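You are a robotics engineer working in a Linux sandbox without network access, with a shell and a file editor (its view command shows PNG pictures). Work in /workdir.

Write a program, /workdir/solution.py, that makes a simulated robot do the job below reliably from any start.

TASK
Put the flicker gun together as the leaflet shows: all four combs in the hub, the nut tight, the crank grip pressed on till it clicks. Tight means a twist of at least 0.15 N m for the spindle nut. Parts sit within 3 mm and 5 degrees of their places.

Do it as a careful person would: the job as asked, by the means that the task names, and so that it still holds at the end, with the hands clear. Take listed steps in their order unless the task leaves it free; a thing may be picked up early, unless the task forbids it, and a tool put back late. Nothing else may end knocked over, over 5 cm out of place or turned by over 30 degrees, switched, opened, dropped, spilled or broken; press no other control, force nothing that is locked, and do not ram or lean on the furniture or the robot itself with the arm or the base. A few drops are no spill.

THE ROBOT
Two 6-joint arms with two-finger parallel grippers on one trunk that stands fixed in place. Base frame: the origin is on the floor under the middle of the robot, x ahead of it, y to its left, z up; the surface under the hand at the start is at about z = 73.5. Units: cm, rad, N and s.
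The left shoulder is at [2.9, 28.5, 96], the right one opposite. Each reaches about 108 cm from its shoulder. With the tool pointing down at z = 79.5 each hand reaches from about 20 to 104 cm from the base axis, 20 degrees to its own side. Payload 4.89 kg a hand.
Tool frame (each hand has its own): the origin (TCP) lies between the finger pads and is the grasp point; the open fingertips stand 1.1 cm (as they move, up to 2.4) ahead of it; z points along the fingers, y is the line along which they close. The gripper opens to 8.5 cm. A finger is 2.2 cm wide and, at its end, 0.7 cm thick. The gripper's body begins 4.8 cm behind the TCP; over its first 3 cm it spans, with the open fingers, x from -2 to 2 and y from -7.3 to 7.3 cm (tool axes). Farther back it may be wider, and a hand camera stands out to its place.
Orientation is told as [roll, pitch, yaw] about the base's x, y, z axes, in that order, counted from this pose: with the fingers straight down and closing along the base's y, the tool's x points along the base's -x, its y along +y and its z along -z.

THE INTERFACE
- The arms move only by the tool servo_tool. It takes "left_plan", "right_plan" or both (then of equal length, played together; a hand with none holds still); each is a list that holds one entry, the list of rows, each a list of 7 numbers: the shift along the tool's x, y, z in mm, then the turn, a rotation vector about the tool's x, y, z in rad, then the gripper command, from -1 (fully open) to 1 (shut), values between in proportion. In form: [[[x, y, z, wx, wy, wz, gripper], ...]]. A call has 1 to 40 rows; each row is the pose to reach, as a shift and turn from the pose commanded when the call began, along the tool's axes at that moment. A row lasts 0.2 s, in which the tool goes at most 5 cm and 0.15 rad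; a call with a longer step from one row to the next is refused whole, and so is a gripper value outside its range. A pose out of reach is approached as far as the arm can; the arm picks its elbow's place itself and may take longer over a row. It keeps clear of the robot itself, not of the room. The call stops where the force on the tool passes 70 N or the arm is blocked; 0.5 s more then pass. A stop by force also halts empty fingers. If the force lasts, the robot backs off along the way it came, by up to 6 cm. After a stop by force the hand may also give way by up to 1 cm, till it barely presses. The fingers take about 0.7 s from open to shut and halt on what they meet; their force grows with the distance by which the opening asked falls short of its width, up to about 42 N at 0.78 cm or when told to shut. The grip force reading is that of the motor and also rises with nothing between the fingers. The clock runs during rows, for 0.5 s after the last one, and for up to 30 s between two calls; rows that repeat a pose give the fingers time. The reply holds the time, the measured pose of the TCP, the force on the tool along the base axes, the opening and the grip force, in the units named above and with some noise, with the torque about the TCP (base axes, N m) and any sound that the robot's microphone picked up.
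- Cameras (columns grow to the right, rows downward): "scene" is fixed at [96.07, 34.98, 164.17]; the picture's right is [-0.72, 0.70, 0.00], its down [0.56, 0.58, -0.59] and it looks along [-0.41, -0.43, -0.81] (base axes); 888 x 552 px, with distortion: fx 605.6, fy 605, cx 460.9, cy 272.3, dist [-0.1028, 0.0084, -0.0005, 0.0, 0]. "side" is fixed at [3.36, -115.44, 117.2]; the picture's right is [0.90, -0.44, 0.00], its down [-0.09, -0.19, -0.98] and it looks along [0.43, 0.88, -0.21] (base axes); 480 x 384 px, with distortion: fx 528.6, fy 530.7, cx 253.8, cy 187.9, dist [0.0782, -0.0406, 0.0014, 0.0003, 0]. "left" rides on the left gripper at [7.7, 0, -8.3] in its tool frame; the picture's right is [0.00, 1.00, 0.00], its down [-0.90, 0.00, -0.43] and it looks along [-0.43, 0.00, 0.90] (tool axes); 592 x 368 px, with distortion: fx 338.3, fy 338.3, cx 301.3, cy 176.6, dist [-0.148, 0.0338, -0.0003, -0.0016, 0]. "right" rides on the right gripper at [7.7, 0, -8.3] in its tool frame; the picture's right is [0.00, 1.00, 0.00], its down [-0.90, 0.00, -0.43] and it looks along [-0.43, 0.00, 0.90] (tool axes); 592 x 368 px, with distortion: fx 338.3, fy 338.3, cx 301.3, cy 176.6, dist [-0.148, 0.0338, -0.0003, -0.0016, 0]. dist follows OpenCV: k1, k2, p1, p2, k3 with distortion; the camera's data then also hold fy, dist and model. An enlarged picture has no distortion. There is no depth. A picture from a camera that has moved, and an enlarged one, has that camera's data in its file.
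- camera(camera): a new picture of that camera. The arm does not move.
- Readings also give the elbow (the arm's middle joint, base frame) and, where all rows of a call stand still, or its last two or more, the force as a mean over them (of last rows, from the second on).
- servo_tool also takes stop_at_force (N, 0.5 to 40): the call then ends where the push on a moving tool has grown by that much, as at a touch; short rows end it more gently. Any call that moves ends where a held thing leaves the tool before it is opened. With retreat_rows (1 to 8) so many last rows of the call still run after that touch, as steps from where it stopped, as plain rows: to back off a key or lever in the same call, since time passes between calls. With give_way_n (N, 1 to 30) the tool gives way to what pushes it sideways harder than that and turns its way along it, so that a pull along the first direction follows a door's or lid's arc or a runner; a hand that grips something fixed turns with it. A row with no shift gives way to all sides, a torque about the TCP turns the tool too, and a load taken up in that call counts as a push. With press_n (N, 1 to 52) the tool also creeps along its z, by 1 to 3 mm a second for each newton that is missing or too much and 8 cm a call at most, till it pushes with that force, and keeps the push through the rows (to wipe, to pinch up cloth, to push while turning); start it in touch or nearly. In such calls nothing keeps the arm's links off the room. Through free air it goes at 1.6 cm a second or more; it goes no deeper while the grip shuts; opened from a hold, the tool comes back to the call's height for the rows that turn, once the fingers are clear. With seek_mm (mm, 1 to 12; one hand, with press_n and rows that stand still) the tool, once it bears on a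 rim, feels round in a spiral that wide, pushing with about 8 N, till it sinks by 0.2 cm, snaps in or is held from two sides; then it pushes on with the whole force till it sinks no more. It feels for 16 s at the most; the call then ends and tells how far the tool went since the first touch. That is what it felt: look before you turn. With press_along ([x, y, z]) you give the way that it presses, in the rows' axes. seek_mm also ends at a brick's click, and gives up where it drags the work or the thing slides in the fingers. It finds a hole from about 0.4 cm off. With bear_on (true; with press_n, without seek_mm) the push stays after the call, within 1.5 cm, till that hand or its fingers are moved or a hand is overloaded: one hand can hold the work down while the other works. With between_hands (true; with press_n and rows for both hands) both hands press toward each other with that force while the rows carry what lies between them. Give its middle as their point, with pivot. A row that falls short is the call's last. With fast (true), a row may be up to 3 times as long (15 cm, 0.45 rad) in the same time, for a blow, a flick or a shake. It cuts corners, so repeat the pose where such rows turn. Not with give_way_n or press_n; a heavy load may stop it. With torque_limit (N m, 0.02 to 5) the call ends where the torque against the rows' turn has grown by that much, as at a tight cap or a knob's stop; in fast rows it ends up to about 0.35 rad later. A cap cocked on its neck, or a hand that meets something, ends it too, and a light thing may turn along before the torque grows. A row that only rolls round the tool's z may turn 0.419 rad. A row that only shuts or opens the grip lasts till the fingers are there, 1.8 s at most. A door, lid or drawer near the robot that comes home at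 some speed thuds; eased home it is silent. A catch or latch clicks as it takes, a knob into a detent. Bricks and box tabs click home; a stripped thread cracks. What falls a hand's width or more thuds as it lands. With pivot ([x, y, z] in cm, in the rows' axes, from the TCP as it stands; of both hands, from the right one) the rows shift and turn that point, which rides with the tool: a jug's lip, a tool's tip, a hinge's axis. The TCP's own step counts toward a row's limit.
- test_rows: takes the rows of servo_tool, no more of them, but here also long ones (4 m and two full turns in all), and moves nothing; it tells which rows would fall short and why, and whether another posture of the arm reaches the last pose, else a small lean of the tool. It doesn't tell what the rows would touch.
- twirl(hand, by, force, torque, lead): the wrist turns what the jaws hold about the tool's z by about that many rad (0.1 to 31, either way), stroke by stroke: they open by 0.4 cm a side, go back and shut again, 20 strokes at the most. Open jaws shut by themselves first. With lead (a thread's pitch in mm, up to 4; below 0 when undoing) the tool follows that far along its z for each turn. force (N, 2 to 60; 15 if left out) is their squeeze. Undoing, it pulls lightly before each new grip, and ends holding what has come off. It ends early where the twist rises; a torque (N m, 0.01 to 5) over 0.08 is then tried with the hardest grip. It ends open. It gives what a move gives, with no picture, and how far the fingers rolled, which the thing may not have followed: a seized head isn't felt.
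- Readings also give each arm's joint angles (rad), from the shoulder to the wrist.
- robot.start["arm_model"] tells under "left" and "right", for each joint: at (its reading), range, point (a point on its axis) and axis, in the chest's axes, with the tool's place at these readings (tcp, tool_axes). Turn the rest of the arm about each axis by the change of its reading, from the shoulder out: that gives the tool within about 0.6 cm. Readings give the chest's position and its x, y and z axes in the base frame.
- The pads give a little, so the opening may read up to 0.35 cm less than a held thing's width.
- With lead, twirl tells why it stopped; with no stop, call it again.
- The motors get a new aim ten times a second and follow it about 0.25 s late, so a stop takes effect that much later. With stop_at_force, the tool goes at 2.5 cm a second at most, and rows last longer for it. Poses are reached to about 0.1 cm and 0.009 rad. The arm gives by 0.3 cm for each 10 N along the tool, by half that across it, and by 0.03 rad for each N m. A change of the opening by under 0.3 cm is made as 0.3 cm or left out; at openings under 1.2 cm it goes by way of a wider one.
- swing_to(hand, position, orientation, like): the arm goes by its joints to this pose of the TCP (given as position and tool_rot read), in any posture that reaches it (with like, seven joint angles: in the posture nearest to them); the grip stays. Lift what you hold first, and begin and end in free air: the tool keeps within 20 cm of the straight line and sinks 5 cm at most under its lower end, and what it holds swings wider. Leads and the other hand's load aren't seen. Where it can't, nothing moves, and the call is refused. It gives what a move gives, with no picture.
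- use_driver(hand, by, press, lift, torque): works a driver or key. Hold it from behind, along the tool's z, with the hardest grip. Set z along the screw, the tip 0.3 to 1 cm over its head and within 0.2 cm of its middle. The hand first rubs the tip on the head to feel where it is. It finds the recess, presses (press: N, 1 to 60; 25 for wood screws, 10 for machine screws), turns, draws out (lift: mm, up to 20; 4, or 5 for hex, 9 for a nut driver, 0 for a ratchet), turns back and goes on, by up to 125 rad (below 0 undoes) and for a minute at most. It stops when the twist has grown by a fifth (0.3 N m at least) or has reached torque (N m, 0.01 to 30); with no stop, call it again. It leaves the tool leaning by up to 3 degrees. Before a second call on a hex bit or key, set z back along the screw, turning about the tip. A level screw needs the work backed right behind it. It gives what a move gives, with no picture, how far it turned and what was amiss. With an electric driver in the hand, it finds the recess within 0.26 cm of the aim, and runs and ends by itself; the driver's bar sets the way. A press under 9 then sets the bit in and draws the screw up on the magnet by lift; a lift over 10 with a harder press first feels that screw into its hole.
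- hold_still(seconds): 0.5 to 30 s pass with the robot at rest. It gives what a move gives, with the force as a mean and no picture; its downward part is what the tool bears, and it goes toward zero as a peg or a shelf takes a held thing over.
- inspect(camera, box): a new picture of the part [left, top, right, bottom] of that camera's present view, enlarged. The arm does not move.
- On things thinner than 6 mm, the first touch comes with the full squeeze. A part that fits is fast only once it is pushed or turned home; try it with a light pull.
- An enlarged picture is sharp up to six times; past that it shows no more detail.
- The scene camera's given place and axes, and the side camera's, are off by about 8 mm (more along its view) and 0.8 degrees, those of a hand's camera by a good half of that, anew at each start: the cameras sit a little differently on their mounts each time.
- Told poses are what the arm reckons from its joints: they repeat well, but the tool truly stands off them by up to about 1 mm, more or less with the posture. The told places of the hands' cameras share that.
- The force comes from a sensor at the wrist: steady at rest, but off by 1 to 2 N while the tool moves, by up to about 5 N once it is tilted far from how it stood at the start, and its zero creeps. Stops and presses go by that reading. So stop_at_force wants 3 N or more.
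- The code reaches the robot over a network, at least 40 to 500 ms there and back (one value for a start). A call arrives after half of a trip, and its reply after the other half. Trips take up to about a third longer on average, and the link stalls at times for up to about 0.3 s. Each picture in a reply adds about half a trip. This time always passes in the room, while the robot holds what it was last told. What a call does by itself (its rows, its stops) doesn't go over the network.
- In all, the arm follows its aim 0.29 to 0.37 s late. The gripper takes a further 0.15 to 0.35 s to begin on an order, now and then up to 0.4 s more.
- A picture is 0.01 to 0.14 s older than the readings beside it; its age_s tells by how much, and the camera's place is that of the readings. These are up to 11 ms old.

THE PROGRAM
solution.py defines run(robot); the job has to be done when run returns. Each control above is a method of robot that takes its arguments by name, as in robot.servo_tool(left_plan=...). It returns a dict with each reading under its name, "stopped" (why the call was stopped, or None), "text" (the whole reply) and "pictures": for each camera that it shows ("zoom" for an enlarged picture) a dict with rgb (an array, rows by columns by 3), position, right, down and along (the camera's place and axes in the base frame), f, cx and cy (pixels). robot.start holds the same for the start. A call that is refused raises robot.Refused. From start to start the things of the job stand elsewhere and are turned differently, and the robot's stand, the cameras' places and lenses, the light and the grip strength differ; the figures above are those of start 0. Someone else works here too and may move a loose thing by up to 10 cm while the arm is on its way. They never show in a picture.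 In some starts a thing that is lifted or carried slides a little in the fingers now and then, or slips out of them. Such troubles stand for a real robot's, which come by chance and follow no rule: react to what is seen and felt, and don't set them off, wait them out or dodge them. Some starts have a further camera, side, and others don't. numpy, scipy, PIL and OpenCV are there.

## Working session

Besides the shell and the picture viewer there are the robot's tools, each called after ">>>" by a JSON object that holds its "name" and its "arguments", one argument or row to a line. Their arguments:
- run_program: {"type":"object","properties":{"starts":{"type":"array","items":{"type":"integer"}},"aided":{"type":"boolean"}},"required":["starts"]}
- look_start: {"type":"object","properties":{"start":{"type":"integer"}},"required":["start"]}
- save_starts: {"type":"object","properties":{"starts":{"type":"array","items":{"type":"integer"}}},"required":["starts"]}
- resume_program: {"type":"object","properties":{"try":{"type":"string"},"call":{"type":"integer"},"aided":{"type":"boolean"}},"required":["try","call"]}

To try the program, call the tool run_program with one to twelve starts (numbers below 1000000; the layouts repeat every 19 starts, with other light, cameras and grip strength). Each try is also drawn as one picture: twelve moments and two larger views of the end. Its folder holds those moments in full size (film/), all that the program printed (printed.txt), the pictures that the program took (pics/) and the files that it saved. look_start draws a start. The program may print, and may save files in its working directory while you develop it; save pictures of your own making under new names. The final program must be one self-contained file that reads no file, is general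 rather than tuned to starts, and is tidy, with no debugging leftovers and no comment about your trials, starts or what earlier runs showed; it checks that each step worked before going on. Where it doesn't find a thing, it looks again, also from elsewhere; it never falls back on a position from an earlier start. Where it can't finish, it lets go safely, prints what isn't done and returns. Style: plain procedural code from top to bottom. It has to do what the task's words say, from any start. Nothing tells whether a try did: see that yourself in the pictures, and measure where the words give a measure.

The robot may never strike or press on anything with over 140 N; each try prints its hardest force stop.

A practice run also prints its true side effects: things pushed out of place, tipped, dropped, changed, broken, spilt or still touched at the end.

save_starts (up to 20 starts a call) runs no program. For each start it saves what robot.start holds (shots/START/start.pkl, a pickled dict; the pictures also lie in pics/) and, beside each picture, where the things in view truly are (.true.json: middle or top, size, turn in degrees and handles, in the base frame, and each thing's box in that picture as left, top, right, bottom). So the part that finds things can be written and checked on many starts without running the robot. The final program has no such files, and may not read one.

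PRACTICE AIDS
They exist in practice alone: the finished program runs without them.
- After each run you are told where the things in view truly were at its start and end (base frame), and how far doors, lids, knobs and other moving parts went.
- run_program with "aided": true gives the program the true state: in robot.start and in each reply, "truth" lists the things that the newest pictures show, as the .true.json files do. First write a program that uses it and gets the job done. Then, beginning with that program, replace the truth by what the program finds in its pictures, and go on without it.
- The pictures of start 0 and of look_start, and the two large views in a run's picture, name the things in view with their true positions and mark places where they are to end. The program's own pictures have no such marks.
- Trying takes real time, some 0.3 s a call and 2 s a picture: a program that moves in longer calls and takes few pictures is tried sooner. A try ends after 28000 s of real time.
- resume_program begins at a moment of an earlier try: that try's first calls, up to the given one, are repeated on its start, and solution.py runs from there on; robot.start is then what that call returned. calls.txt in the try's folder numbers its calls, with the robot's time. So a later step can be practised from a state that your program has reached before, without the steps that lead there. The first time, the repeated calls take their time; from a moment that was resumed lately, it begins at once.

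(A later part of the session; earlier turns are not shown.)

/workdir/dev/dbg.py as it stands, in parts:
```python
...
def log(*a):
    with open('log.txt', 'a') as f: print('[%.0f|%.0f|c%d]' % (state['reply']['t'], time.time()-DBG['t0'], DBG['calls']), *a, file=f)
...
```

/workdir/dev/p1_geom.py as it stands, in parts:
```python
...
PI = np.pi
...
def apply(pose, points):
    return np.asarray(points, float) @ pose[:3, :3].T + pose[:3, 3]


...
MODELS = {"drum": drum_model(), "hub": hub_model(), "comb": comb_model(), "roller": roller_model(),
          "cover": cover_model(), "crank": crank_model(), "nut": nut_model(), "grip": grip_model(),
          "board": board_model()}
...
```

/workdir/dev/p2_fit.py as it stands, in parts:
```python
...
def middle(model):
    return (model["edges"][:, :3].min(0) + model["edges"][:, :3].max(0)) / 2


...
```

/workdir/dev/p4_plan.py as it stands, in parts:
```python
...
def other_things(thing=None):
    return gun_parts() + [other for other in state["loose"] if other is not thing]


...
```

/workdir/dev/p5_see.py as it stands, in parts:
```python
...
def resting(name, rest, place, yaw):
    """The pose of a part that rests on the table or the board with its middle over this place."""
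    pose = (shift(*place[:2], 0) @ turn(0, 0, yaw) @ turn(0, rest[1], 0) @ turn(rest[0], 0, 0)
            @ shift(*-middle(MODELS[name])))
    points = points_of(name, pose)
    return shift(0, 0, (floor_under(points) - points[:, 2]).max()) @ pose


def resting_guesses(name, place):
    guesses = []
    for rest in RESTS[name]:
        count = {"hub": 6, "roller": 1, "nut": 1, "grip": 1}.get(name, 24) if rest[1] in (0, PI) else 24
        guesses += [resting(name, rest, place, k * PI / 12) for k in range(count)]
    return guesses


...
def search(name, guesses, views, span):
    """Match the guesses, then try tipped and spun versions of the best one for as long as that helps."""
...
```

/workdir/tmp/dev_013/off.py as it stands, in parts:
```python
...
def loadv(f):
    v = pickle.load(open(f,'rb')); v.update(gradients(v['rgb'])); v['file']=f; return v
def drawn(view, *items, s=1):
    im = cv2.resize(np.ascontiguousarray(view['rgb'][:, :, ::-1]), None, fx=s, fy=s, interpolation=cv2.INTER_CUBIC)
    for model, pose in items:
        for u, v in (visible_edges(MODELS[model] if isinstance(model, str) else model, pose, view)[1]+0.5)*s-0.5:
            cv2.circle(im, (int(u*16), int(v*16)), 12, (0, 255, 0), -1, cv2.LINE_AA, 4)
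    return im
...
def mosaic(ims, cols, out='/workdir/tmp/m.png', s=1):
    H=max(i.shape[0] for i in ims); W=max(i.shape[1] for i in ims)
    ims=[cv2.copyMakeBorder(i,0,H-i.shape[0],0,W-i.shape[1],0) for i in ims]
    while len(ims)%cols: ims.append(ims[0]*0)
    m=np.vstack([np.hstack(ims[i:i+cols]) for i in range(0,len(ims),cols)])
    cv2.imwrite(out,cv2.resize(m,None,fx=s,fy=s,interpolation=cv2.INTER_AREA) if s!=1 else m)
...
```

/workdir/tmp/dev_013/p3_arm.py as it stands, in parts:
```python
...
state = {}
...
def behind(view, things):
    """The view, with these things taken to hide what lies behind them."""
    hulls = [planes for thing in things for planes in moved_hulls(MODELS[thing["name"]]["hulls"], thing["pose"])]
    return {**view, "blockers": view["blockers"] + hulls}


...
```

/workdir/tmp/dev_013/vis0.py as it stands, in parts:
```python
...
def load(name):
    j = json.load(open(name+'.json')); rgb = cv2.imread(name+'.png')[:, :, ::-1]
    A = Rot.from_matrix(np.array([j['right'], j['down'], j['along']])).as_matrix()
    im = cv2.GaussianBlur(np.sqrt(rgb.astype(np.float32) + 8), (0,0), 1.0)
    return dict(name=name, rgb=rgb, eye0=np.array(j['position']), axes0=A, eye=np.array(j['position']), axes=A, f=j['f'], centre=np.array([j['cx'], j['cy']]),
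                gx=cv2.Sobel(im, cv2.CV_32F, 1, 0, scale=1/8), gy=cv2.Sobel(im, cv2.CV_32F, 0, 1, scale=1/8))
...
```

View /workdir/tmp/m.png

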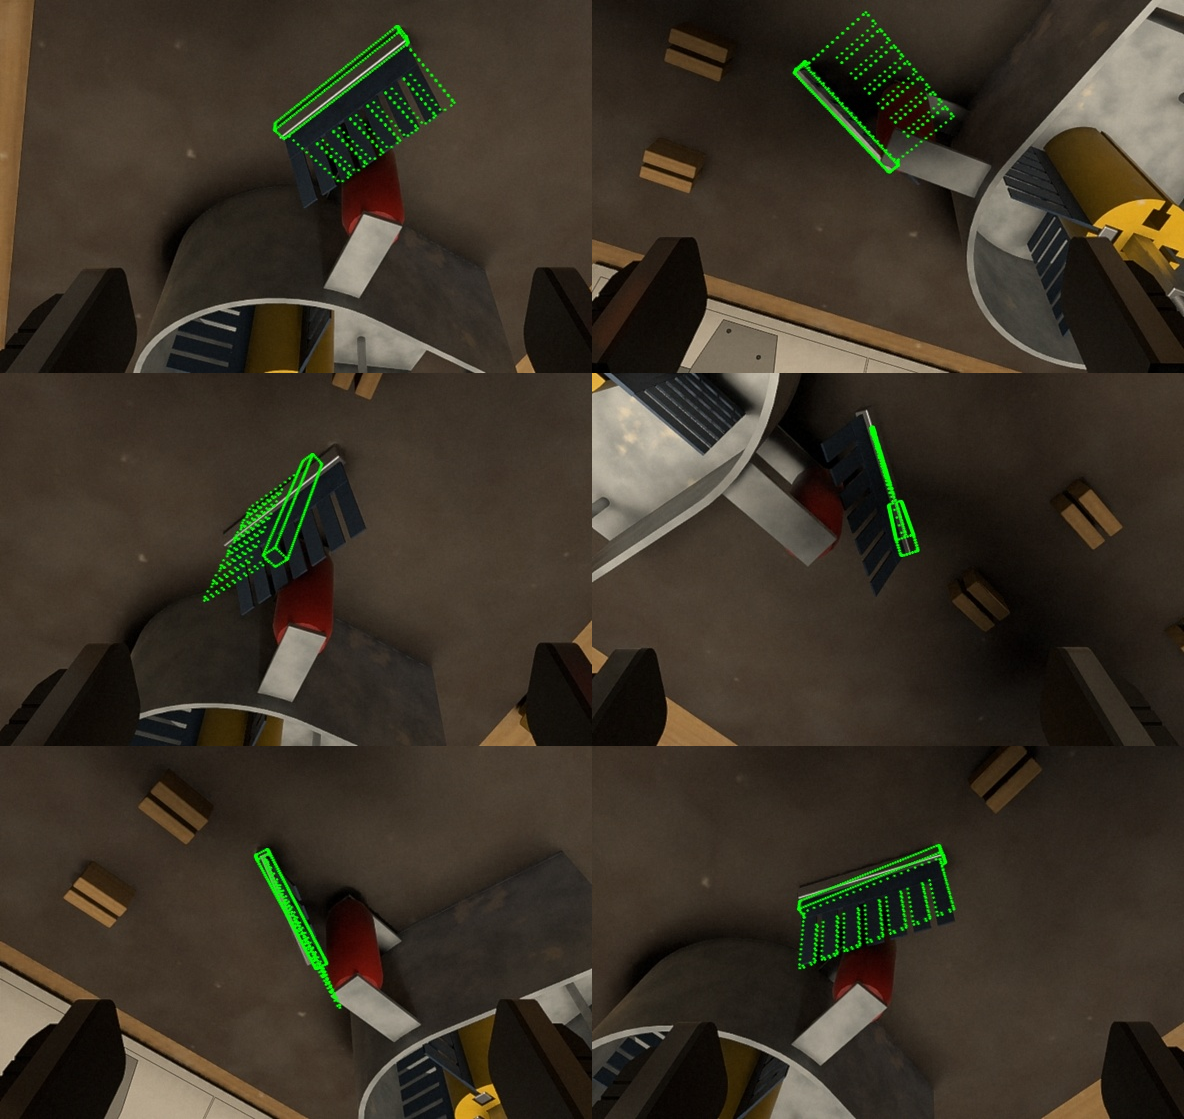

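```bash
cd /workdir; cat tmp/ed.py; cat > tmp/r55.py <<'E'
exec(open('dev/off.py').read())
d='runs/018_start55/'
st=pickle.load(open(d+'state_c342.pkl','rb')); state.update(st)
ims=[]
for n,place in ((136,[68.6,-0.6]),(144,[66.5,-3.8]),(191,[68.7,0]),(193,[66.3,-4]),(236,[69.2,-.1]),(238,[66.4,-3.9]),(279,[66.4,-3.9])):
    vs=[loadv(glob.glob(d+f'v{k:03d}*.pkl')[0]) for k in (n-1,n)]
    state['drum']=vs[1]['drum']; state['board']=vs[1]['board']; state['loose']=[]; state['fitted']=vs[1]['fitted']
    vs=[behind(v,other_things()+[{'name':'board','pose':state['board']}]) for v in vs]
    for extra in ([(PI/2,-1.1)],[(PI/2,-1.15),(PI/2,-0.6),(PI/2,1.1)]):
        g=resting_guesses('comb',np.array(place))+[resting('comb',r,np.array(place),k*PI/12) for r in extra for k in range(24)]
        t=time.time(); p,q=search('comb',g,vs,4.0)
        print(n,len(extra),'q %.2f'%q,apply(p,middle(MODELS['comb'])).round(2),'up',p[2,:3].round(2),'%.0fs'%(time.time()-t))
    ims+=[drawn(v,('comb',p)) for v in vs]
mosaic(ims[:12],4,s=0.66)
E
python3 tmp/r55.py
```

```text
def edit(f, pairs):
    f='/workdir/dev/'+f; s=open(f).read()
    for a,b in pairs:
        assert s.count(a)==1,(f,a,s.count(a))
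        s=s.replace(a,b)
    open(f,'w').write(s)
136 1 q 0.64 [67.11 -2.59 77.1 ] up [0.92 0.39 0.  ] 2s
136 3 q 0.64 [67.12 -2.59 77.08] up [0.92 0.39 0.  ] 3s
144 1 q 0.74 [67.1  -2.56 77.13] up [0.92 0.4  0.  ] 2s
144 3 q 0.74 [67.1  -2.56 77.13] up [0.92 0.4  0.  ] 3s
191 1 q 0.51 [67.11 -2.5  77.08] up [ 0.92  0.4  -0.01] 2s
191 3 q 0.51 [67.11 -2.5  77.08] up [ 0.92  0.4  -0.01] 3s
193 1 q 0.42 [66.96 -2.51 77.52] up [0.91 0.42 0.03] 2s
193 3 q 0.46 [67.08 -2.57 77.2 ] up [0.92 0.4  0.01] 3s
236 1 q 0.72 [67.12 -2.59 77.13] up [0.91 0.41 0.01] 2s
236 3 q 0.72 [67.12 -2.59 77.13] up [0.91 0.41 0.01] 3s
238 1 q 0.66 [67.1  -2.57 77.07] up [ 0.92  0.39 -0.  ] 2s
238 3 q 0.66 [67.1  -2.57 77.07] up [ 0.92  0.39 -0.  ] 3s
279 1 q 0.70 [67.12 -2.58 77.08] up [0.92 0.4  0.  ] 3s
279 3 q 0.70 [67.12 -2.58 77.08] up [0.92 0.4  0.01] 3s
```

View /workdir/tmp/m.png

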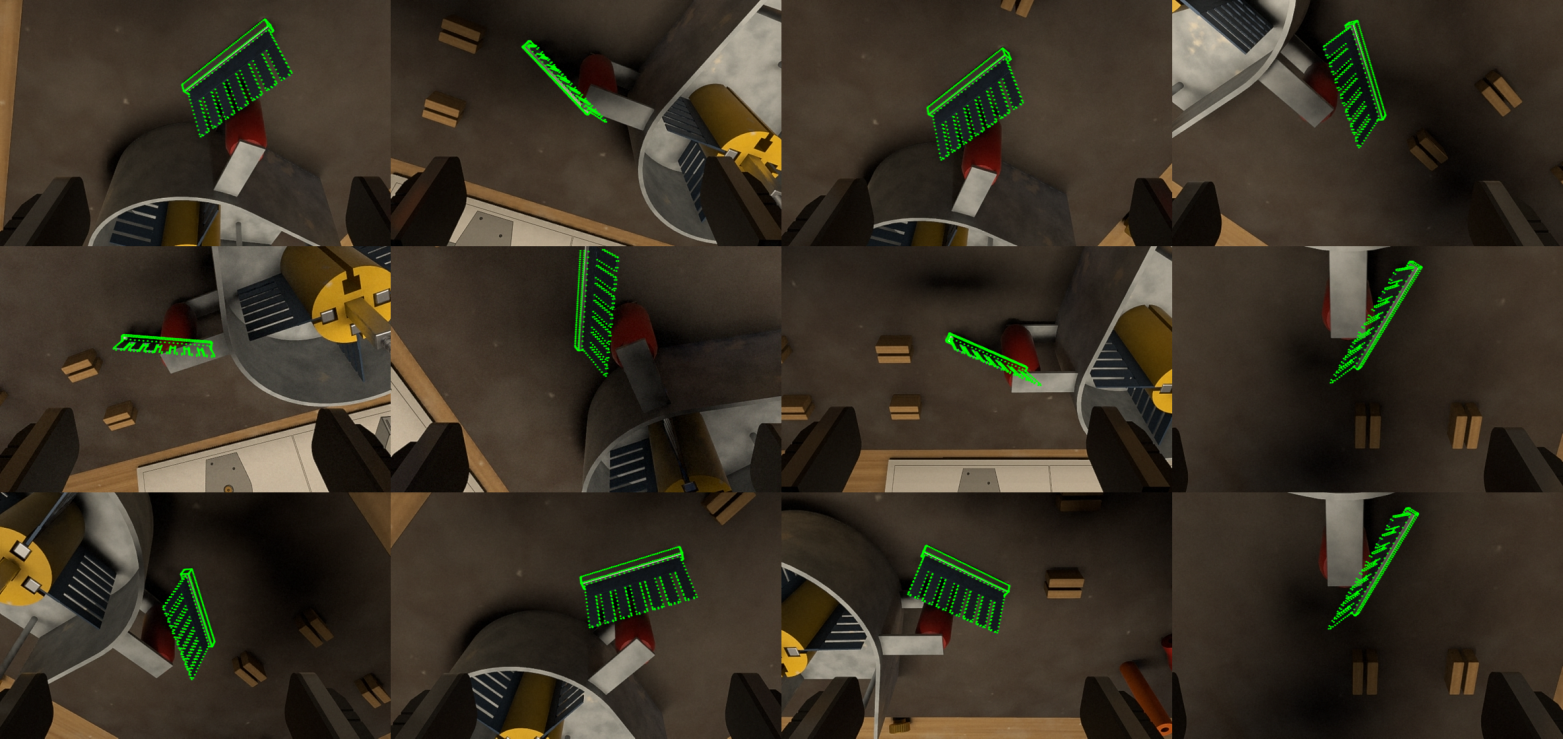

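```bash
cd /workdir; python3 - <<'E'
import glob,re
for f in sorted(glob.glob('runs/*/log.txt')):
    L=open(f).read().split('\n'); tag=None
    for i,l in enumerate(L):
        m=re.search(r'\] == (\w+)',l)
        if m: tag=m.group(1)
        if 'TROUBLE' in l and ('slipped' in l or 'fingers read' in l):
            where='lift' if 'lift' in l else 'carry' if 'carry' in l else 'other'
            nxt=[re.search(r'true \[\((\[.*?\]), (.*?), (\d+)\)',x) for x in L[i:i+30] if f'search {tag}' in x]
            nxt=[(m.group(1),m.group(3)) for m in nxt if m]
            print(f.split('/')[1],tag,where,list(dict.fromkeys(nxt))[:3] if tag=='comb' else nxt[:1])
E
```

```text
013_start42 comb carry [('[82.0, -11.9, 78.5]', '2'), ('[82.0, -23.9, 78.5]', '2'), ('[89.5, -11.9, 78.5]', '2')]
013_start42 grip carry [('[72.5, -30.0, 75.8]', '80')]
013_start43 crank carry [('[67.1, 14.4, 75.5]', '0')]
013_start47 comb carry [('[72.0, -11.9, 78.5]', '2'), ('[72.0, -23.9, 78.5]', '2'), ('[79.7, -8.9, 76.0]', '70')]
013_start47 comb carry [('[72.0, -11.9, 78.5]', '2'), ('[72.0, -23.9, 78.5]', '2'), ('[44.6, 8.1, 73.8]', '90')]
013_start47 comb carry [('[70.2, 7.1, 78.9]', '1'), ('[44.7, -7.9, 73.8]', '90')]
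013_start47 cover carry [('[78.8, 45.6, 76.0]', '5')]
013_start47 cover carry [('[79.1, 45.5, 76.0]', '5')]
013_start47 cover carry [('[79.1, 45.5, 76.0]', '5')]
013_start48 roller carry [('[61.0, -28.0, 78.6]', '0')]
018_start50 hub other [('[57.5, -29.7, 78.6]', '0')]
018_start50 hub carry [('[57.7, -29.8, 78.6]', '0')]
018_start54 comb lift [('[67.0, -26.9, 78.5]', '2'), ('[67.0, -39.2, 78.5]', '2')]
018_start54 crank carry [('[55.7, 28.1, 75.5]', '0')]
018_start55 comb carry [('[67.2, -2.6, 77.0]', '90'), ('[67.0, -23.9, 78.5]', '2')]
018_start55 comb other [('[68.6, -3.2, 74.7]', '90')]
018_start55 crank lift [('[50.6, 49.5, 75.5]', '0')]
018_start55 crank carry [('[57.0, 34.7, 75.5]', '0')]
018_start55 nut carry [('[46.0, 6.5, 74.5]', '16')]
018_start55 nut lift [('[45.9, 6.6, 74.6]', '43')]
018_start60 hub carry [('[50.1, -5.7, 78.6]', '0')]
018_start60 comb carry [('[54.4, -10.5, 77.0]', '90'), ('[65.4, -3.1, 78.9]', '0')]
018_start60 grip carry [('[61.9, -37.8, 75.8]', '80')]
```

```bash
cd /workdir; sed -n 34,48p runs/018_start55/log.txt | cut -c1-220; grep -n -B9 -A6 "meets nothing" runs/018_start60/log.txt | cut -c1-220; sed -n 305,330p runs/018_start55/log.txt | cut -c1-200;  sed -n 407,418p runs/018_start55/log.txt | cut -c1-220
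```

```text
[310|265|c143]    plan direct right comb cost 0.9 grasp [2.40 0.00 8.46] lean 0.0 -0.0 head 0.0 | pick tilt 2 str 63.9 roll 1.79 | put tilt 0 str 72.5 roll 0.53 cpu 0.4
[320|271|c147]    take comb q 0.73 change [0.04 0.01 -0.00] lean -0.0 -0.1 head -0.1 v053
[332|278|c152]    take comb q 0.79 change [-0.01 -0.00 -0.03] lean -0.1 -0.4 head -0.0 v054
[338|281|c154]    lower False [ 74.39 -12.2   82.87] F [-0.2  0.3 -0.4] w 1.99
[348|298|c160]    hold q 0.76 [0.58 -0.02 -1.52] lean -0.2 -4.7 head -0.0 w 0.21 believed [69.38 11.22 92.42] [([69.3, 11.2, 92.8], 0.0, 5)] v056 cpu 2
[348|300|c161]    check_seat gun q 0.83 change [0.04 0.02 -0.00] lean 0.0 0.0 head -0.0 v057
[361|311|c167]    lower True [0.06 0.03 7.72] lean -0.3 -0.1 head -0.2 F [ 0.4  0.  -1.3] w 0.21
[371|338|c169]    lower False [0.02 0.04 -0.52] lean -0.3 -0.1 head -0.1 F [ 1.7 -2.7  3.7] w 0.21
[371|338|c169] TROUBLE the comb meets nothing where it should come to rest < sink<insert<put_on<place_part<install<assemble
[380|354|c175]    hold q 0.53 [-0.03 -0.01 0.19] lean 0.3 0.2 head -0.1 w 0.21 believed [ 74.41 -11.89  93.85] [([74.5, -11.8, 94.1], -90.0, 2)] v059 cpu 2
[401|370|c182]    lower True [0.05 0.06 -0.32] lean 0.3 0.1 head 0.1 F [ 0.1 -0.4  0.8] w 0.21
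[437|397|c204]    find_gun gun q 0.77 change [-0.12 0.03 -0.04] lean 0.0 -0.0 head -0.0 v064
[437|399|c204]    find_gun gun q 0.61 change [-0.12 0.03 -0.04] lean -0.0 0.0 head -0.0 v064
[458|411|c210]    inspect_gun gun q 0.77 change [0.06 0.00 0.06] lean 0.0 -0.0 head 0.1 v070
[458|411|c210]    inspect_gun gun q 0.62 change [0.06 0.00 0.06] lean 0.0 0.0 head 0.1 v070
54-[501|395|c233]    measured hub q 0.85 [-0.00 -0.04 -0.02] lean -0.0 -0.1 head 0.1 [([65.5, 0.9, 78.9], 0.0, 0)]
55-[501|395|c233] == comb
56-[501|395|c233]    plan direct right comb cost 0.5 grasp [2.50 0.00 7.76] lean 0.0 5.2 head 0.0 | pick tilt 7 str 59.9 roll 1.63 | put tilt 5 str 66.9 roll -1.05 cpu 0.2
57-[511|401|c237]    take comb q 0.75 change [0.00 0.00 -0.00] lean 0.0 -0.1 head -0.0 v085
58-[520|406|c241]    take comb q 0.75 change [-0.01 -0.00 -0.03] lean -0.2 -0.4 head 0.3 v086
59-[526|409|c243]    lower False [ 74.54 -22.32  82.07] F [-0.3  0.2 -0.4] w 2.0
60-[540|427|c251]    hold q 0.76 [0.54 0.07 -1.34] lean 0.3 -4.9 head -0.1 w 0.2 believed [65.57  4.73 92.41] [([65.6, 4.6, 92.9], 89.0, 5)] v088 cpu 2
61-[540|429|c252]    check_seat gun q 0.84 change [-0.09 0.06 0.00] lean -0.0 -0.0 head -0.0 v089
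62-[562|458|c260]    lower False [-0.05 -0.01 -0.53] lean 0.0 0.3 head -0.1 F [0.5 1.8 2.7] w 0.2
63:[562|458|c260] TROUBLE the comb meets nothing where it should come to rest < sink<insert<put_on<place_part<install<assemble
64-[573|475|c267]    hold q 0.68 [0.00 0.00 0.00] lean -0.6 -0.0 head 0.0 w 0.2 believed [ 74.61 -22.    93.65] [([74.5, -21.9, 94.1], -90.0, 2)] v091 cpu 1
65-[589|490|c274]    lower True [-0.02 -0.05 1.44] lean -0.2 0.1 head 0.1 F [0.3 1.2 0. ] w 0.2
66-[591|493|c275]    lower True [-0.02 -0.05 1.44] lean -0.2 0.1 head 0.1 F [0.1 0.8 0.2] w 0.2
67-[595|498|c279]    lower True [0.11 0.01 1.44] lean 0.2 -0.1 head 1.6 F [-0.3  1.1 -0.3] w 0.2
68-[597|501|c280]    lower True [0.12 0.01 1.44] lean 0.2 -0.1 head 1.6 F [-0.2  0.9  0.1] w 0.2
69-[600|506|c283]    lower True [0.08 0.07 1.45] lean 0.0 0.2 head -1.8 F [0.1 0.7 0.5] w 0.2
[2918|2275|c1231]    plan direct left crank cost 1.1 grasp [1.80 0.00 2.71] lean 0.0 -0.0 head 0.0 | pick tilt 1 str 39.2 roll 1.28 | put tilt 0 str 59.2 roll -0.27 cpu 0.0
[2929|2281|c1237]    take crank q 0.84 change [-0.02 -0.02 0.03] lean -0.2 -0.1 head -0.1 v398
[2941|2288|c1241]    take crank q 0.67 change [0.01 0.01 -0.00] lean -0.1 0.1 head 0.1 v399
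[2947|2291|c1243]    lower False [56.5  35.89 77.18] F [ 1.6 -0.7  0.5] w 4.44
[2958|2305|c1249]    hold q 0.62 [-0.09 0.02 0.18] lean 0.0 4.3 head -0.2 w 2.55 believed [68.17 11.45 90.66] [([68.3, 11.4, 90.5], 0.0, 4)] v401 cpu 2
[2958|2307|c1250]    check_seat gun q 0.81 change [-0.02 -0.02 -0.00] lean 0.0 -0.0 head 0.0 v402
[2969|2317|c1252]    lower True [-0.00 -0.02 1.78] lean 0.1 0.1 head -0.0 F [ 1.5 -0.8  0.9] w 2.55
[2970|2323|c1253]    lower True [-0.02 -0.03 1.75] lean 0.1 0.1 head -0.2 F [ 1.8 -1.3  0. ] w 2.55
[2975|2329|c1256]    lower True [0.07 -0.03 1.85] lean -0.2 -0.3 head 2.0 F [1.9 0.1 0.7] w 2.55
[2977|2334|c1257]    lower True [0.07 -0.03 1.85] lean -0.2 -0.3 head 2.0 F [ 2.  -0.2  1.2] w 2.55
[2981|2344|c1260]    lower True [0.05 0.10 1.84] lean 0.2 0.1 head -1.6 F [ 1.8 -0.1  0.1] w 2.55
[2983|2349|c1261]    lower True [0.05 0.10 1.84] lean 0.2 0.1 head -1.6 F [ 2.  -0.2  0.6] w 2.55
[2988|2358|c1264]    lower True [-0.04 0.06 1.83] lean 0.1 0.2 head -0.0 F [1.2 0.1 0.9] w 2.55
[2990|2363|c1265]    lower True [-0.04 0.06 1.83] lean 0.1 0.2 head -0.0 F [1.1 0.2 1.6] w 2.55
[2999|2374|c1272]    lower True [-0.10 -0.11 1.67] lean -0.2 -0.2 head 1.5 F [ 2.2 -1.7  0.8] w 2.55
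[3001|2379|c1273]    lower True [-0.08 -0.09 1.68] lean -0.2 -0.2 head 1.5 F [ 1.4 -1.3  1.6] w 2.55
[3009|2390|c1280]    lower True [-0.08 -0.09 1.69] lean 0.0 0.2 head -1.5 F [ 1.5 -0.7  0. ] w 2.55
[3011|2395|c1281]    lower True [-0.05 -0.09 1.69] lean 0.0 0.1 head -1.5 F [ 1.9 -1.4 -0.1] w 2.55
[3020|2406|c1288]    lower True [-0.02 -0.10 1.67] lean 0.1 0.2 head -0.0 F [0.8 0.4 0.7] w 2.55
[3022|2410|c1289]    lower True [-0.00 -0.11 1.64] lean 0.1 0.2 head -0.0 F [ 2.   0.1 -0.6] w 2.55
[3028|2420|c1295]    hold q 0.49 [0.02 -0.01 0.05] lean -0.0 0.9 head 16.4 w 2.55 believed [68.06 12.33 90.66] [([68.3, 11.4, 90.4], 0.0, 2)] v404 cpu 2
[3028|2422|c1296]    check_seat gun q 0.81 change [0.03 0.02 -0.00] lean 0.0 0.0 head -0.0 v405
[3039|2431|c1299]    lower True [0.01 -0.00 1.85] lean -0.2 -0.0 head 0.3 F [ 1.7 -0.1  0.3] w 2.55
[3040|2436|c1300]    lower True [0.01 -0.00 1.85] lean -0.2 -0.0 head 0.3 F [ 1.5 -0.1  0.4] w 2.55
[3049|2448|c1307]    lower True [0.02 0.03 1.86] lean 0.2 0.4 head 1.8 F [1.5 0.2 0.4] w 2.55
[3051|2453|c1308]    lower True [0.02 0.03 1.86] lean 0.2 0.4 head 1.8 F [1.4 0.3 0.8] w 2.55
[3670|3229|c1539]    plan direct right grip cost 2.8 grasp [-0.84 -0.01 4.66] lean 0.5 -41.3 head -179.3 | pick tilt 39 str 28.4 roll -0.66 | put tilt 41 str 74.5 roll 1.28 cpu 0.1
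[3693|3244|c1545]    inspect_gun gun q 0.83 change [-0.04 -0.12 0.15] lean 0.0 -0.0 head 0.1 v456
[3693|3246|c1545]    inspect_gun gun q 0.75 change [-0.04 -0.12 0.15] lean 0.0 -0.0 head 0.1 v456
[3693|3246|c1545]      again hub q 0.00 [-0.00 0.00 -0.00] lean -0.0 -0.0 head -0.0 
[3708|3256|c1551]    take grip q 0.90 change [0.00 -0.02 -0.01] lean 0.0 -0.1 head 0.0 v458
[3718|3262|c1555]    take grip q 0.90 change [0.08 0.09 0.02] lean 0.0 0.1 head 0.0 v459
[3724|3265|c1557]    lower False [ 56.72 -26.1   77.16] F [-0.3 -1.8 -1.9] w 4.72
[3736|3282|c1564]    hold q 0.37 [0.16 0.08 -0.53] lean 0.0 -2.9 head 0.0 w 3.01 believed [71.26 11.57 91.99] [([71.4, 11.5, 92.4], -135.0, 1)] v461 cpu 1
[3736|3284|c1565]    check_seat gun q 0.80 change [0.05 -0.03 -0.00] lean -0.0 0.0 head -0.0 v462
[3749|3296|c1572]    lower True [-0.07 -0.03 0.59] lean 0.2 -0.2 head 0.1 F [ 0.7 -1.8 -0.1] w 3.01
[3759|3322|c1576] TROUBLE the grip doesn't click on < press_on<place_part<install<assemble<run
[3762|3333|c1578]    lower True [0.36 -0.44 -1.94] lean 0.4 -0.4 head -0.2 F [-1.2  1.2 -1.6] w 2.97
```

```bash
cd /workdir; cat tmp/holds.py; for p in grip nut crank; do echo == $p; python3 tmp/holds.py $p runs/018_start* | cut -c1-150; done
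```

```text
import sys,re
name=sys.argv[1]
for d in sys.argv[2:]:
    T=open(d+'/log.txt').read()
    if '== '+name not in T: continue
    L=T.split('== '+name)[1].split('] == ')[0].splitlines()
    for i,l in enumerate(L):
        if 'hold q' in l:
            h=[re.search(r'lower \w+ \[\S+ \S+ (\S+)\]',x)[1] for x in L[i+1:i+40] if 'lower' in x and 'lean' in x][:12]
            print(d[-2:],l[l.index('hold q')+5:].replace('believed ','').split(' cpu')[0],h[:1],len(h))
== grip
50 q 0.83 [0.30 0.05 0.20] lean -0.3 -4.8 head 0.0 w 3.0 [71.64 -3.82 92.54] [([71.8, -3.8, 92.6], 53.0, 3)] v190 ['0.12'] 1
51 q 0.84 [-0.06 -0.04 -0.05] lean -0.2 1.4 head -0.0 w 3.08 [81.95  6.15 92.31] [([81.9, 6.2, 92.3], 174.0, 1)] v120 ['0.11'] 1
52 q 0.83 [0.24 0.07 0.23] lean -0.1 -3.8 head 0.0 w 3.0 [81.51 -8.98 92.45] [([81.6, -9.0, 92.5], -138.0, 3)] v148 ['0.21'] 1
53 q 0.82 [0.13 0.07 -0.08] lean -0.1 -1.9 head -0.0 w 3.09 [86.66 -8.84 92.2 ] [([86.6, -9.0, 92.2], 81.0, 1)] v149 ['0.15'] 1
54 q 0.86 [0.01 0.01 -0.14] lean -0.1 -0.1 head 0.0 w 3.08 [71.69 -3.96 91.97] [([71.6, -4.0, 92.2], 106.0, 1)] v190 ['0.12'] 1
55 q 0.37 [0.16 0.08 -0.53] lean 0.0 -2.9 head 0.0 w 3.01 [71.26 11.57 91.99] [([71.4, 11.5, 92.4], -135.0, 1)] v461 ['0.59'] 3
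56 q 0.75 [0.07 0.01 0.03] lean 0.0 -1.0 head -0.0 w 3.08 [81.28 10.91 92.6 ] [([81.3, 11.0, 92.5], 179.0, 1)] v128 ['0.13'] 1
57 q 0.85 [0.04 -0.01 -0.03] lean 0.1 0.2 head -0.0 w 3.07 [71.83 -4.07 92.19] [([71.8, -4.1, 92.3], -136.0, 1)] v122 ['0.19'] 1
58 q 0.80 [0.06 -0.01 -0.00] lean 0.0 -0.5 head 0.0 w 3.08 [71.64 -3.81 92.35] [([71.6, -3.8, 92.3], 128.0, 1)] v139 ['0.11'] 1
59 q 0.87 [-0.00 0.02 0.13] lean 0.3 -0.1 head 0.0 w 3.07 [71.83 10.95 92.35] [([71.8, 10.9, 92.4], 158.0, 1)] v122 ['0.14'] 1
60 q 0.88 [0.08 0.06 0.02] lean 0.0 -1.3 head -0.0 w 3.04 [71.73  0.48 92.41] [([71.8, 0.5, 92.4], 37.0, 0)] v252 ['1.20'] 3
61 q 0.65 [0.09 0.01 0.07] lean -0.0 -1.3 head -0.0 w 3.08 [86.73 11.09 92.4 ] [([86.8, 11.1, 92.3], 120.0, 0)] v122 ['0.16'] 1
== nut
50 q 0.62 [-0.01 0.00 -0.02] lean 0.1 0.3 head 0.0 w 2.48 [65.4  -3.87 90.28] [([65.5, -3.9, 90.2], -50.0, 1)] v180 ['0.66'] 1
51 q 0.65 [0.02 -0.03 -0.10] lean 0.1 -0.6 head 0.0 w 2.69 [75.85  5.97 90.16] [([75.8, 6.1, 90.2], -108.0, 0)] v110 ['1.01'] 2
52 q 0.60 [-0.00 -0.04 -0.00] lean -1.1 0.7 head 0.0 w 2.64 [75.23 -8.94 90.34] [([75.3, -9.0, 90.3], -35.0, 1)] v110 ['0.64'] 1
53 q 0.66 [0.00 0.00 -0.09] lean -0.0 -0.6 head -0.0 w 2.61 [54.03  0.1  90.22] [([53.9, 0.1, 90.3], 133.0, 1)] v134 ['-0.12'] 2
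53 q 0.71 [-0.05 0.03 -0.07] lean 0.3 -0.0 head -0.0 w 2.64 [80.38 -8.85 90.25] [([80.4, -9.0, 90.3], 116.0, 0)] v141 ['0.53'] 1
54 q 0.62 [-0.02 -0.06 -0.16] lean -0.2 -0.7 head 0.0 w 2.6 [65.66 -4.21 90.16] [([65.5, -4.1, 90.3], -34.0, 0)] v180 ['0.75'] 1
55 q 0.52 [-0.01 -0.03 -0.07] lean -0.1 0.6 head -0.0 w 2.52 [65.27 11.5  90.3 ] [([65.3, 11.4, 90.3], -83.0, 2)] v451 ['0.59'] 1
56 q 0.72 [-0.01 0.01 -0.01] lean 0.5 0.2 head 0.0 w 2.65 [75.07 11.12 90.26] [([75.2, 11.1, 90.3], -28.0, 0)] v118 ['0.71'] 1
57 q 0.60 [-0.03 -0.02 -0.16] lean -1.4 0.7 head -0.0 w 2.67 [65.82 -4.16 90.16] [([65.6, -4.1, 90.3], 161.0, 1)] v112 ['0.50'] 1
58 q 0.43 [0.18 -0.05 -0.23] lean 0.6 -6.0 head -0.0 w 2.68 [65.83 -4.22 90.05] [([65.7, -4.1, 90.2], 27.0, 0)] v113 ['0.50'] 2
59 q 0.74 [-0.01 0.02 -0.03] lean 0.1 0.3 head -0.0 w 2.69 [65.53 10.77 90.28] [([65.6, 10.8, 90.2], -159.0, 0)] v112 ['1.13'] 5
60 q 0.63 [-0.03 -0.04 0.02] lean -0.8 -0.6 head 0.0 w 2.68 [65.36  0.69 90.36] [([65.5, 0.7, 90.2], -23.0, 0)] v226 ['1.28'] 8
61 q 0.47 [-0.11 0.13 -0.21] lean 3.3 5.1 head -0.0 w 2.52 [80.67 10.81 90.09] [([80.5, 11.0, 90.3], -39.0, 1)] v112 ['0.47'] 1
== crank
50 q 0.58 [-0.11 -0.01 0.08] lean -0.0 3.5 head 0.1 w 2.48 [68.2  -3.82 90.5 ] [([68.3, -3.9, 90.4], 0.0, 3)] v172 ['0.11'] 1
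51 q 0.57 [0.01 -0.03 -0.08] lean -0.0 -0.8 head 0.8 w 2.61 [78.77  6.11 90.53] [([78.7, 6.2, 90.6], 0.0, 0)] v102 ['-0.08'] 1
52 q 0.54 [-0.00 -0.04 0.03] lean -0.1 0.4 head -0.1 w 2.6 [78.21 -8.95 90.64] [([78.3, -9.0, 90.6], 1.0, 1)] v102 ['-0.02'] 1
53 q 0.61 [0.00 0.06 -0.09] lean 0.0 -0.4 head -0.7 w 2.61 [83.41 -8.9  90.52] [([83.4, -8.9, 90.6], 0.0, 0)] v124 ['-0.06'] 1
54 q 0.59 [0.02 -0.07 0.08] lean -0.1 0.2 head 0.4 w 2.6 [68.68 -4.11 90.69] [([68.7, -4.1, 90.7], 0.0, 0)] v154 ['1.70'] 7
55 q 0.62 [-0.09 0.02 0.18] lean 0.0 4.3 head -0.2 w 2.55 [68.17 11.45 90.66] [([68.3, 11.4, 90.5], 0.0, 4)] v401 ['1.78'] 12
55 q 0.49 [0.02 -0.01 0.05] lean -0.0 0.9 head 16.4 w 2.55 [68.06 12.33 90.66] [([68.3, 11.4, 90.4], 0.0, 2)] v404 ['1.85'] 12
55 q 0.62 [-0.04 0.01 -0.05] lean 0.6 2.1 head -16.1 w 2.55 [68.09 10.64 90.48] [([68.2, 10.5, 90.4], -16.0, 2)] v407 ['1.69'] 11
56 q 0.62 [-0.00 -0.02 0.14] lean -0.1 0.4 head 0.5 w 2.59 [78.02 11.08 90.72] [([78.2, 11.1, 90.7], 1.0, 1)] v110 ['0.16'] 1
57 q 0.80 [-0.04 -0.02 -0.06] lean 0.1 -0.6 head -0.9 w 2.57 [68.71 -4.13 90.52] [([68.6, -4.1, 90.6], -2.0, 1)] v104 ['1.45'] 6
58 q 0.64 [0.00 -0.01 0.04] lean -0.1 0.3 head 0.5 w 2.6 [68.65 -4.1  90.6 ] [([68.6, -4.1, 90.5], 0.0, 1)] v102 ['1.68'] 12
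58 q 0.60 [0.00 0.00 0.00] lean -0.1 0.2 head -0.1 w 2.6 [68.65 -4.21 90.63] [([68.6, -4.2, 90.5], 0.0, 0)] v105 ['1.64'] 6
59 q 0.76 [-0.05 0.01 -0.06] lean -0.1 -0.4 head -0.7 w 2.59 [68.4  10.85 90.58] [([68.5, 10.9, 90.5], -1.0, 0)] v104 ['1.43'] 2
60 q 0.65 [-0.01 0.03 -0.03] lean -0.1 0.1 head 0.2 w 2.6 [68.36  0.55 90.57] [([68.4, 0.6, 90.6], 0.0, 0)] v218 ['1.55'] 5
61 q 0.61 [0.01 -0.03 -0.05] lean -0.0 -0.5 head 0.8 w 2.48 [83.51 10.94 90.54] [([83.5, 11.0, 90.6], 1.0, 0)] v104 ['-0.03'] 1
```

```bash
cd /workdir; python3 - <<'E'
exec(open('dev/off.py').read())
ims=[cv2.imread(glob.glob(f'runs/018_start{s}/v{n:03d}*.jpg')[0]) for s,n in ((55,460),(55,461),(55,403),(55,404),(58,112),(58,113),(61,111),(61,112))]
mosaic(ims,2)
E
cat tmp/peck.py; python3 tmp/peck.py crank runs/018_start* | cut -c1-330
```

```text
import sys,re
name=sys.argv[1]
for d in sys.argv[2:]:
    L=open(d+'/log.txt').read().split('== '+name)[1].split('] == ')[0].splitlines(); seq=[]; hold=''; meas=''
    for l in L:
        m=re.search(r'lower (\w+) \[(\S+) (\S+) (\S+)\] lean (\S+) (\S+) head (\S+)',l)
        if m: seq.append([float(m[k]) for k in (2,3,4,7)])
        if 'hold q' in l: hold=l[l.index('hold q')+5:l.index(' w ')]
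        if 'plan' in l: g=l[l.index('grasp'):l.index('| pick')]
        if 'measured '+name in l: meas=l[l.index(' q '):][:58]
    print(d[-2:],len(seq),'first',seq[0],'last',seq[-1],'|',hold,'|',meas[8:], '|',g[-12:])
50 1 first [0.02, -0.06, 0.11, 0.1] last [0.02, -0.06, 0.11, 0.1] | q 0.58 [-0.11 -0.01 0.08] lean -0.0 3.5 head 0.1 | [0.03 -0.01 0.04] lean -0.2 0.7 head -0.4 [([68.5, | .0 head 0.0 
51 1 first [-0.02, -0.0, -0.08, 0.0] last [-0.02, -0.0, -0.08, 0.0] | q 0.57 [0.01 -0.03 -0.08] lean -0.0 -0.8 head 0.8 | [-0.07 -0.05 0.05] lean 0.5 1.2 head 1.0 [([78.7,  | .0 head 0.0 
52 1 first [0.05, -0.02, -0.02, -0.3] last [0.05, -0.02, -0.02, -0.3] | q 0.54 [-0.00 -0.04 0.03] lean -0.1 0.4 head -0.1 | [0.02 0.04 0.04] lean -0.2 2.1 head 0.2 [([78.4, - | .0 head 0.0 
53 1 first [0.04, -0.03, -0.06, -0.2] last [0.04, -0.03, -0.06, -0.2] | q 0.61 [0.00 0.06 -0.09] lean 0.0 -0.4 head -0.7 | [-0.00 -0.00 0.06] lean 0.2 1.6 head 0.3 [([83.5,  | .0 head 0.0 
54 7 first [-0.04, 0.03, 1.7, -0.1] last [-0.14, 0.05, 0.09, 0.0] | q 0.59 [0.02 -0.07 0.08] lean -0.1 0.2 head 0.4 | [-0.01 0.06 0.03] lean -0.1 0.5 head -0.6 [([68.5, | .0 head 0.0 
55 39 first [-0.0, -0.02, 1.78, -0.0] last [-0.12, -0.14, 0.37, -1.7] | q 0.62 [-0.04 0.01 -0.05] lean 0.6 2.1 head -16.1 | [-0.03 -0.08 0.16] lean -0.8 2.3 head 0.7 [([68.3, | .0 head 0.0 
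56 1 first [0.03, 0.01, 0.16, 0.1] last [0.03, 0.01, 0.16, 0.1] | q 0.62 [-0.00 -0.02 0.14] lean -0.1 0.4 head 0.5 | [0.02 0.05 0.09] lean -0.0 2.4 head 0.0 [([78.3, 1 | .0 head 0.0 
57 6 first [-0.03, -0.03, 1.45, 0.1] last [-0.11, 0.03, -0.06, 0.1] | q 0.80 [-0.04 -0.02 -0.06] lean 0.1 -0.6 head -0.9 | [-0.07 0.02 0.04] lean 0.3 1.3 head 0.7 [([68.6, - | .2 head 0.0 
58 20 first [-0.11, -0.03, 1.68, 0.2] last [-0.11, 0.1, 0.07, 0.2] | q 0.60 [0.00 0.00 0.00] lean -0.1 0.2 head -0.1 | [-0.07 0.05 0.05] lean -0.1 1.5 head 0.7 [([68.6,  | .0 head 0.0 
59 2 first [-0.0, 0.14, 1.43, -0.1] last [0.04, 0.1, -0.04, -0.1] | q 0.76 [-0.05 0.01 -0.06] lean -0.1 -0.4 head -0.7 | [-0.02 0.01 0.03] lean -0.2 1.7 head 0.4 [([68.6,  |  head 180.0 
60 5 first [0.04, 0.08, 1.55, -0.2] last [0.03, 0.14, 0.01, -1.7] | q 0.65 [-0.01 0.03 -0.03] lean -0.1 0.1 head 0.2 | [-0.01 0.04 0.07] lean -0.7 1.7 head -0.8 [([68.5, | .0 head 0.0 
61 1 first [0.01, 0.02, -0.03, -0.1] last [0.01, 0.02, -0.03, -0.1] | q 0.61 [0.01 -0.03 -0.05] lean -0.0 -0.5 head 0.8 | [-0.00 -0.04 0.08] lean 0.5 1.5 head 0.5 [([83.5,  | .0 head 0.0 
```

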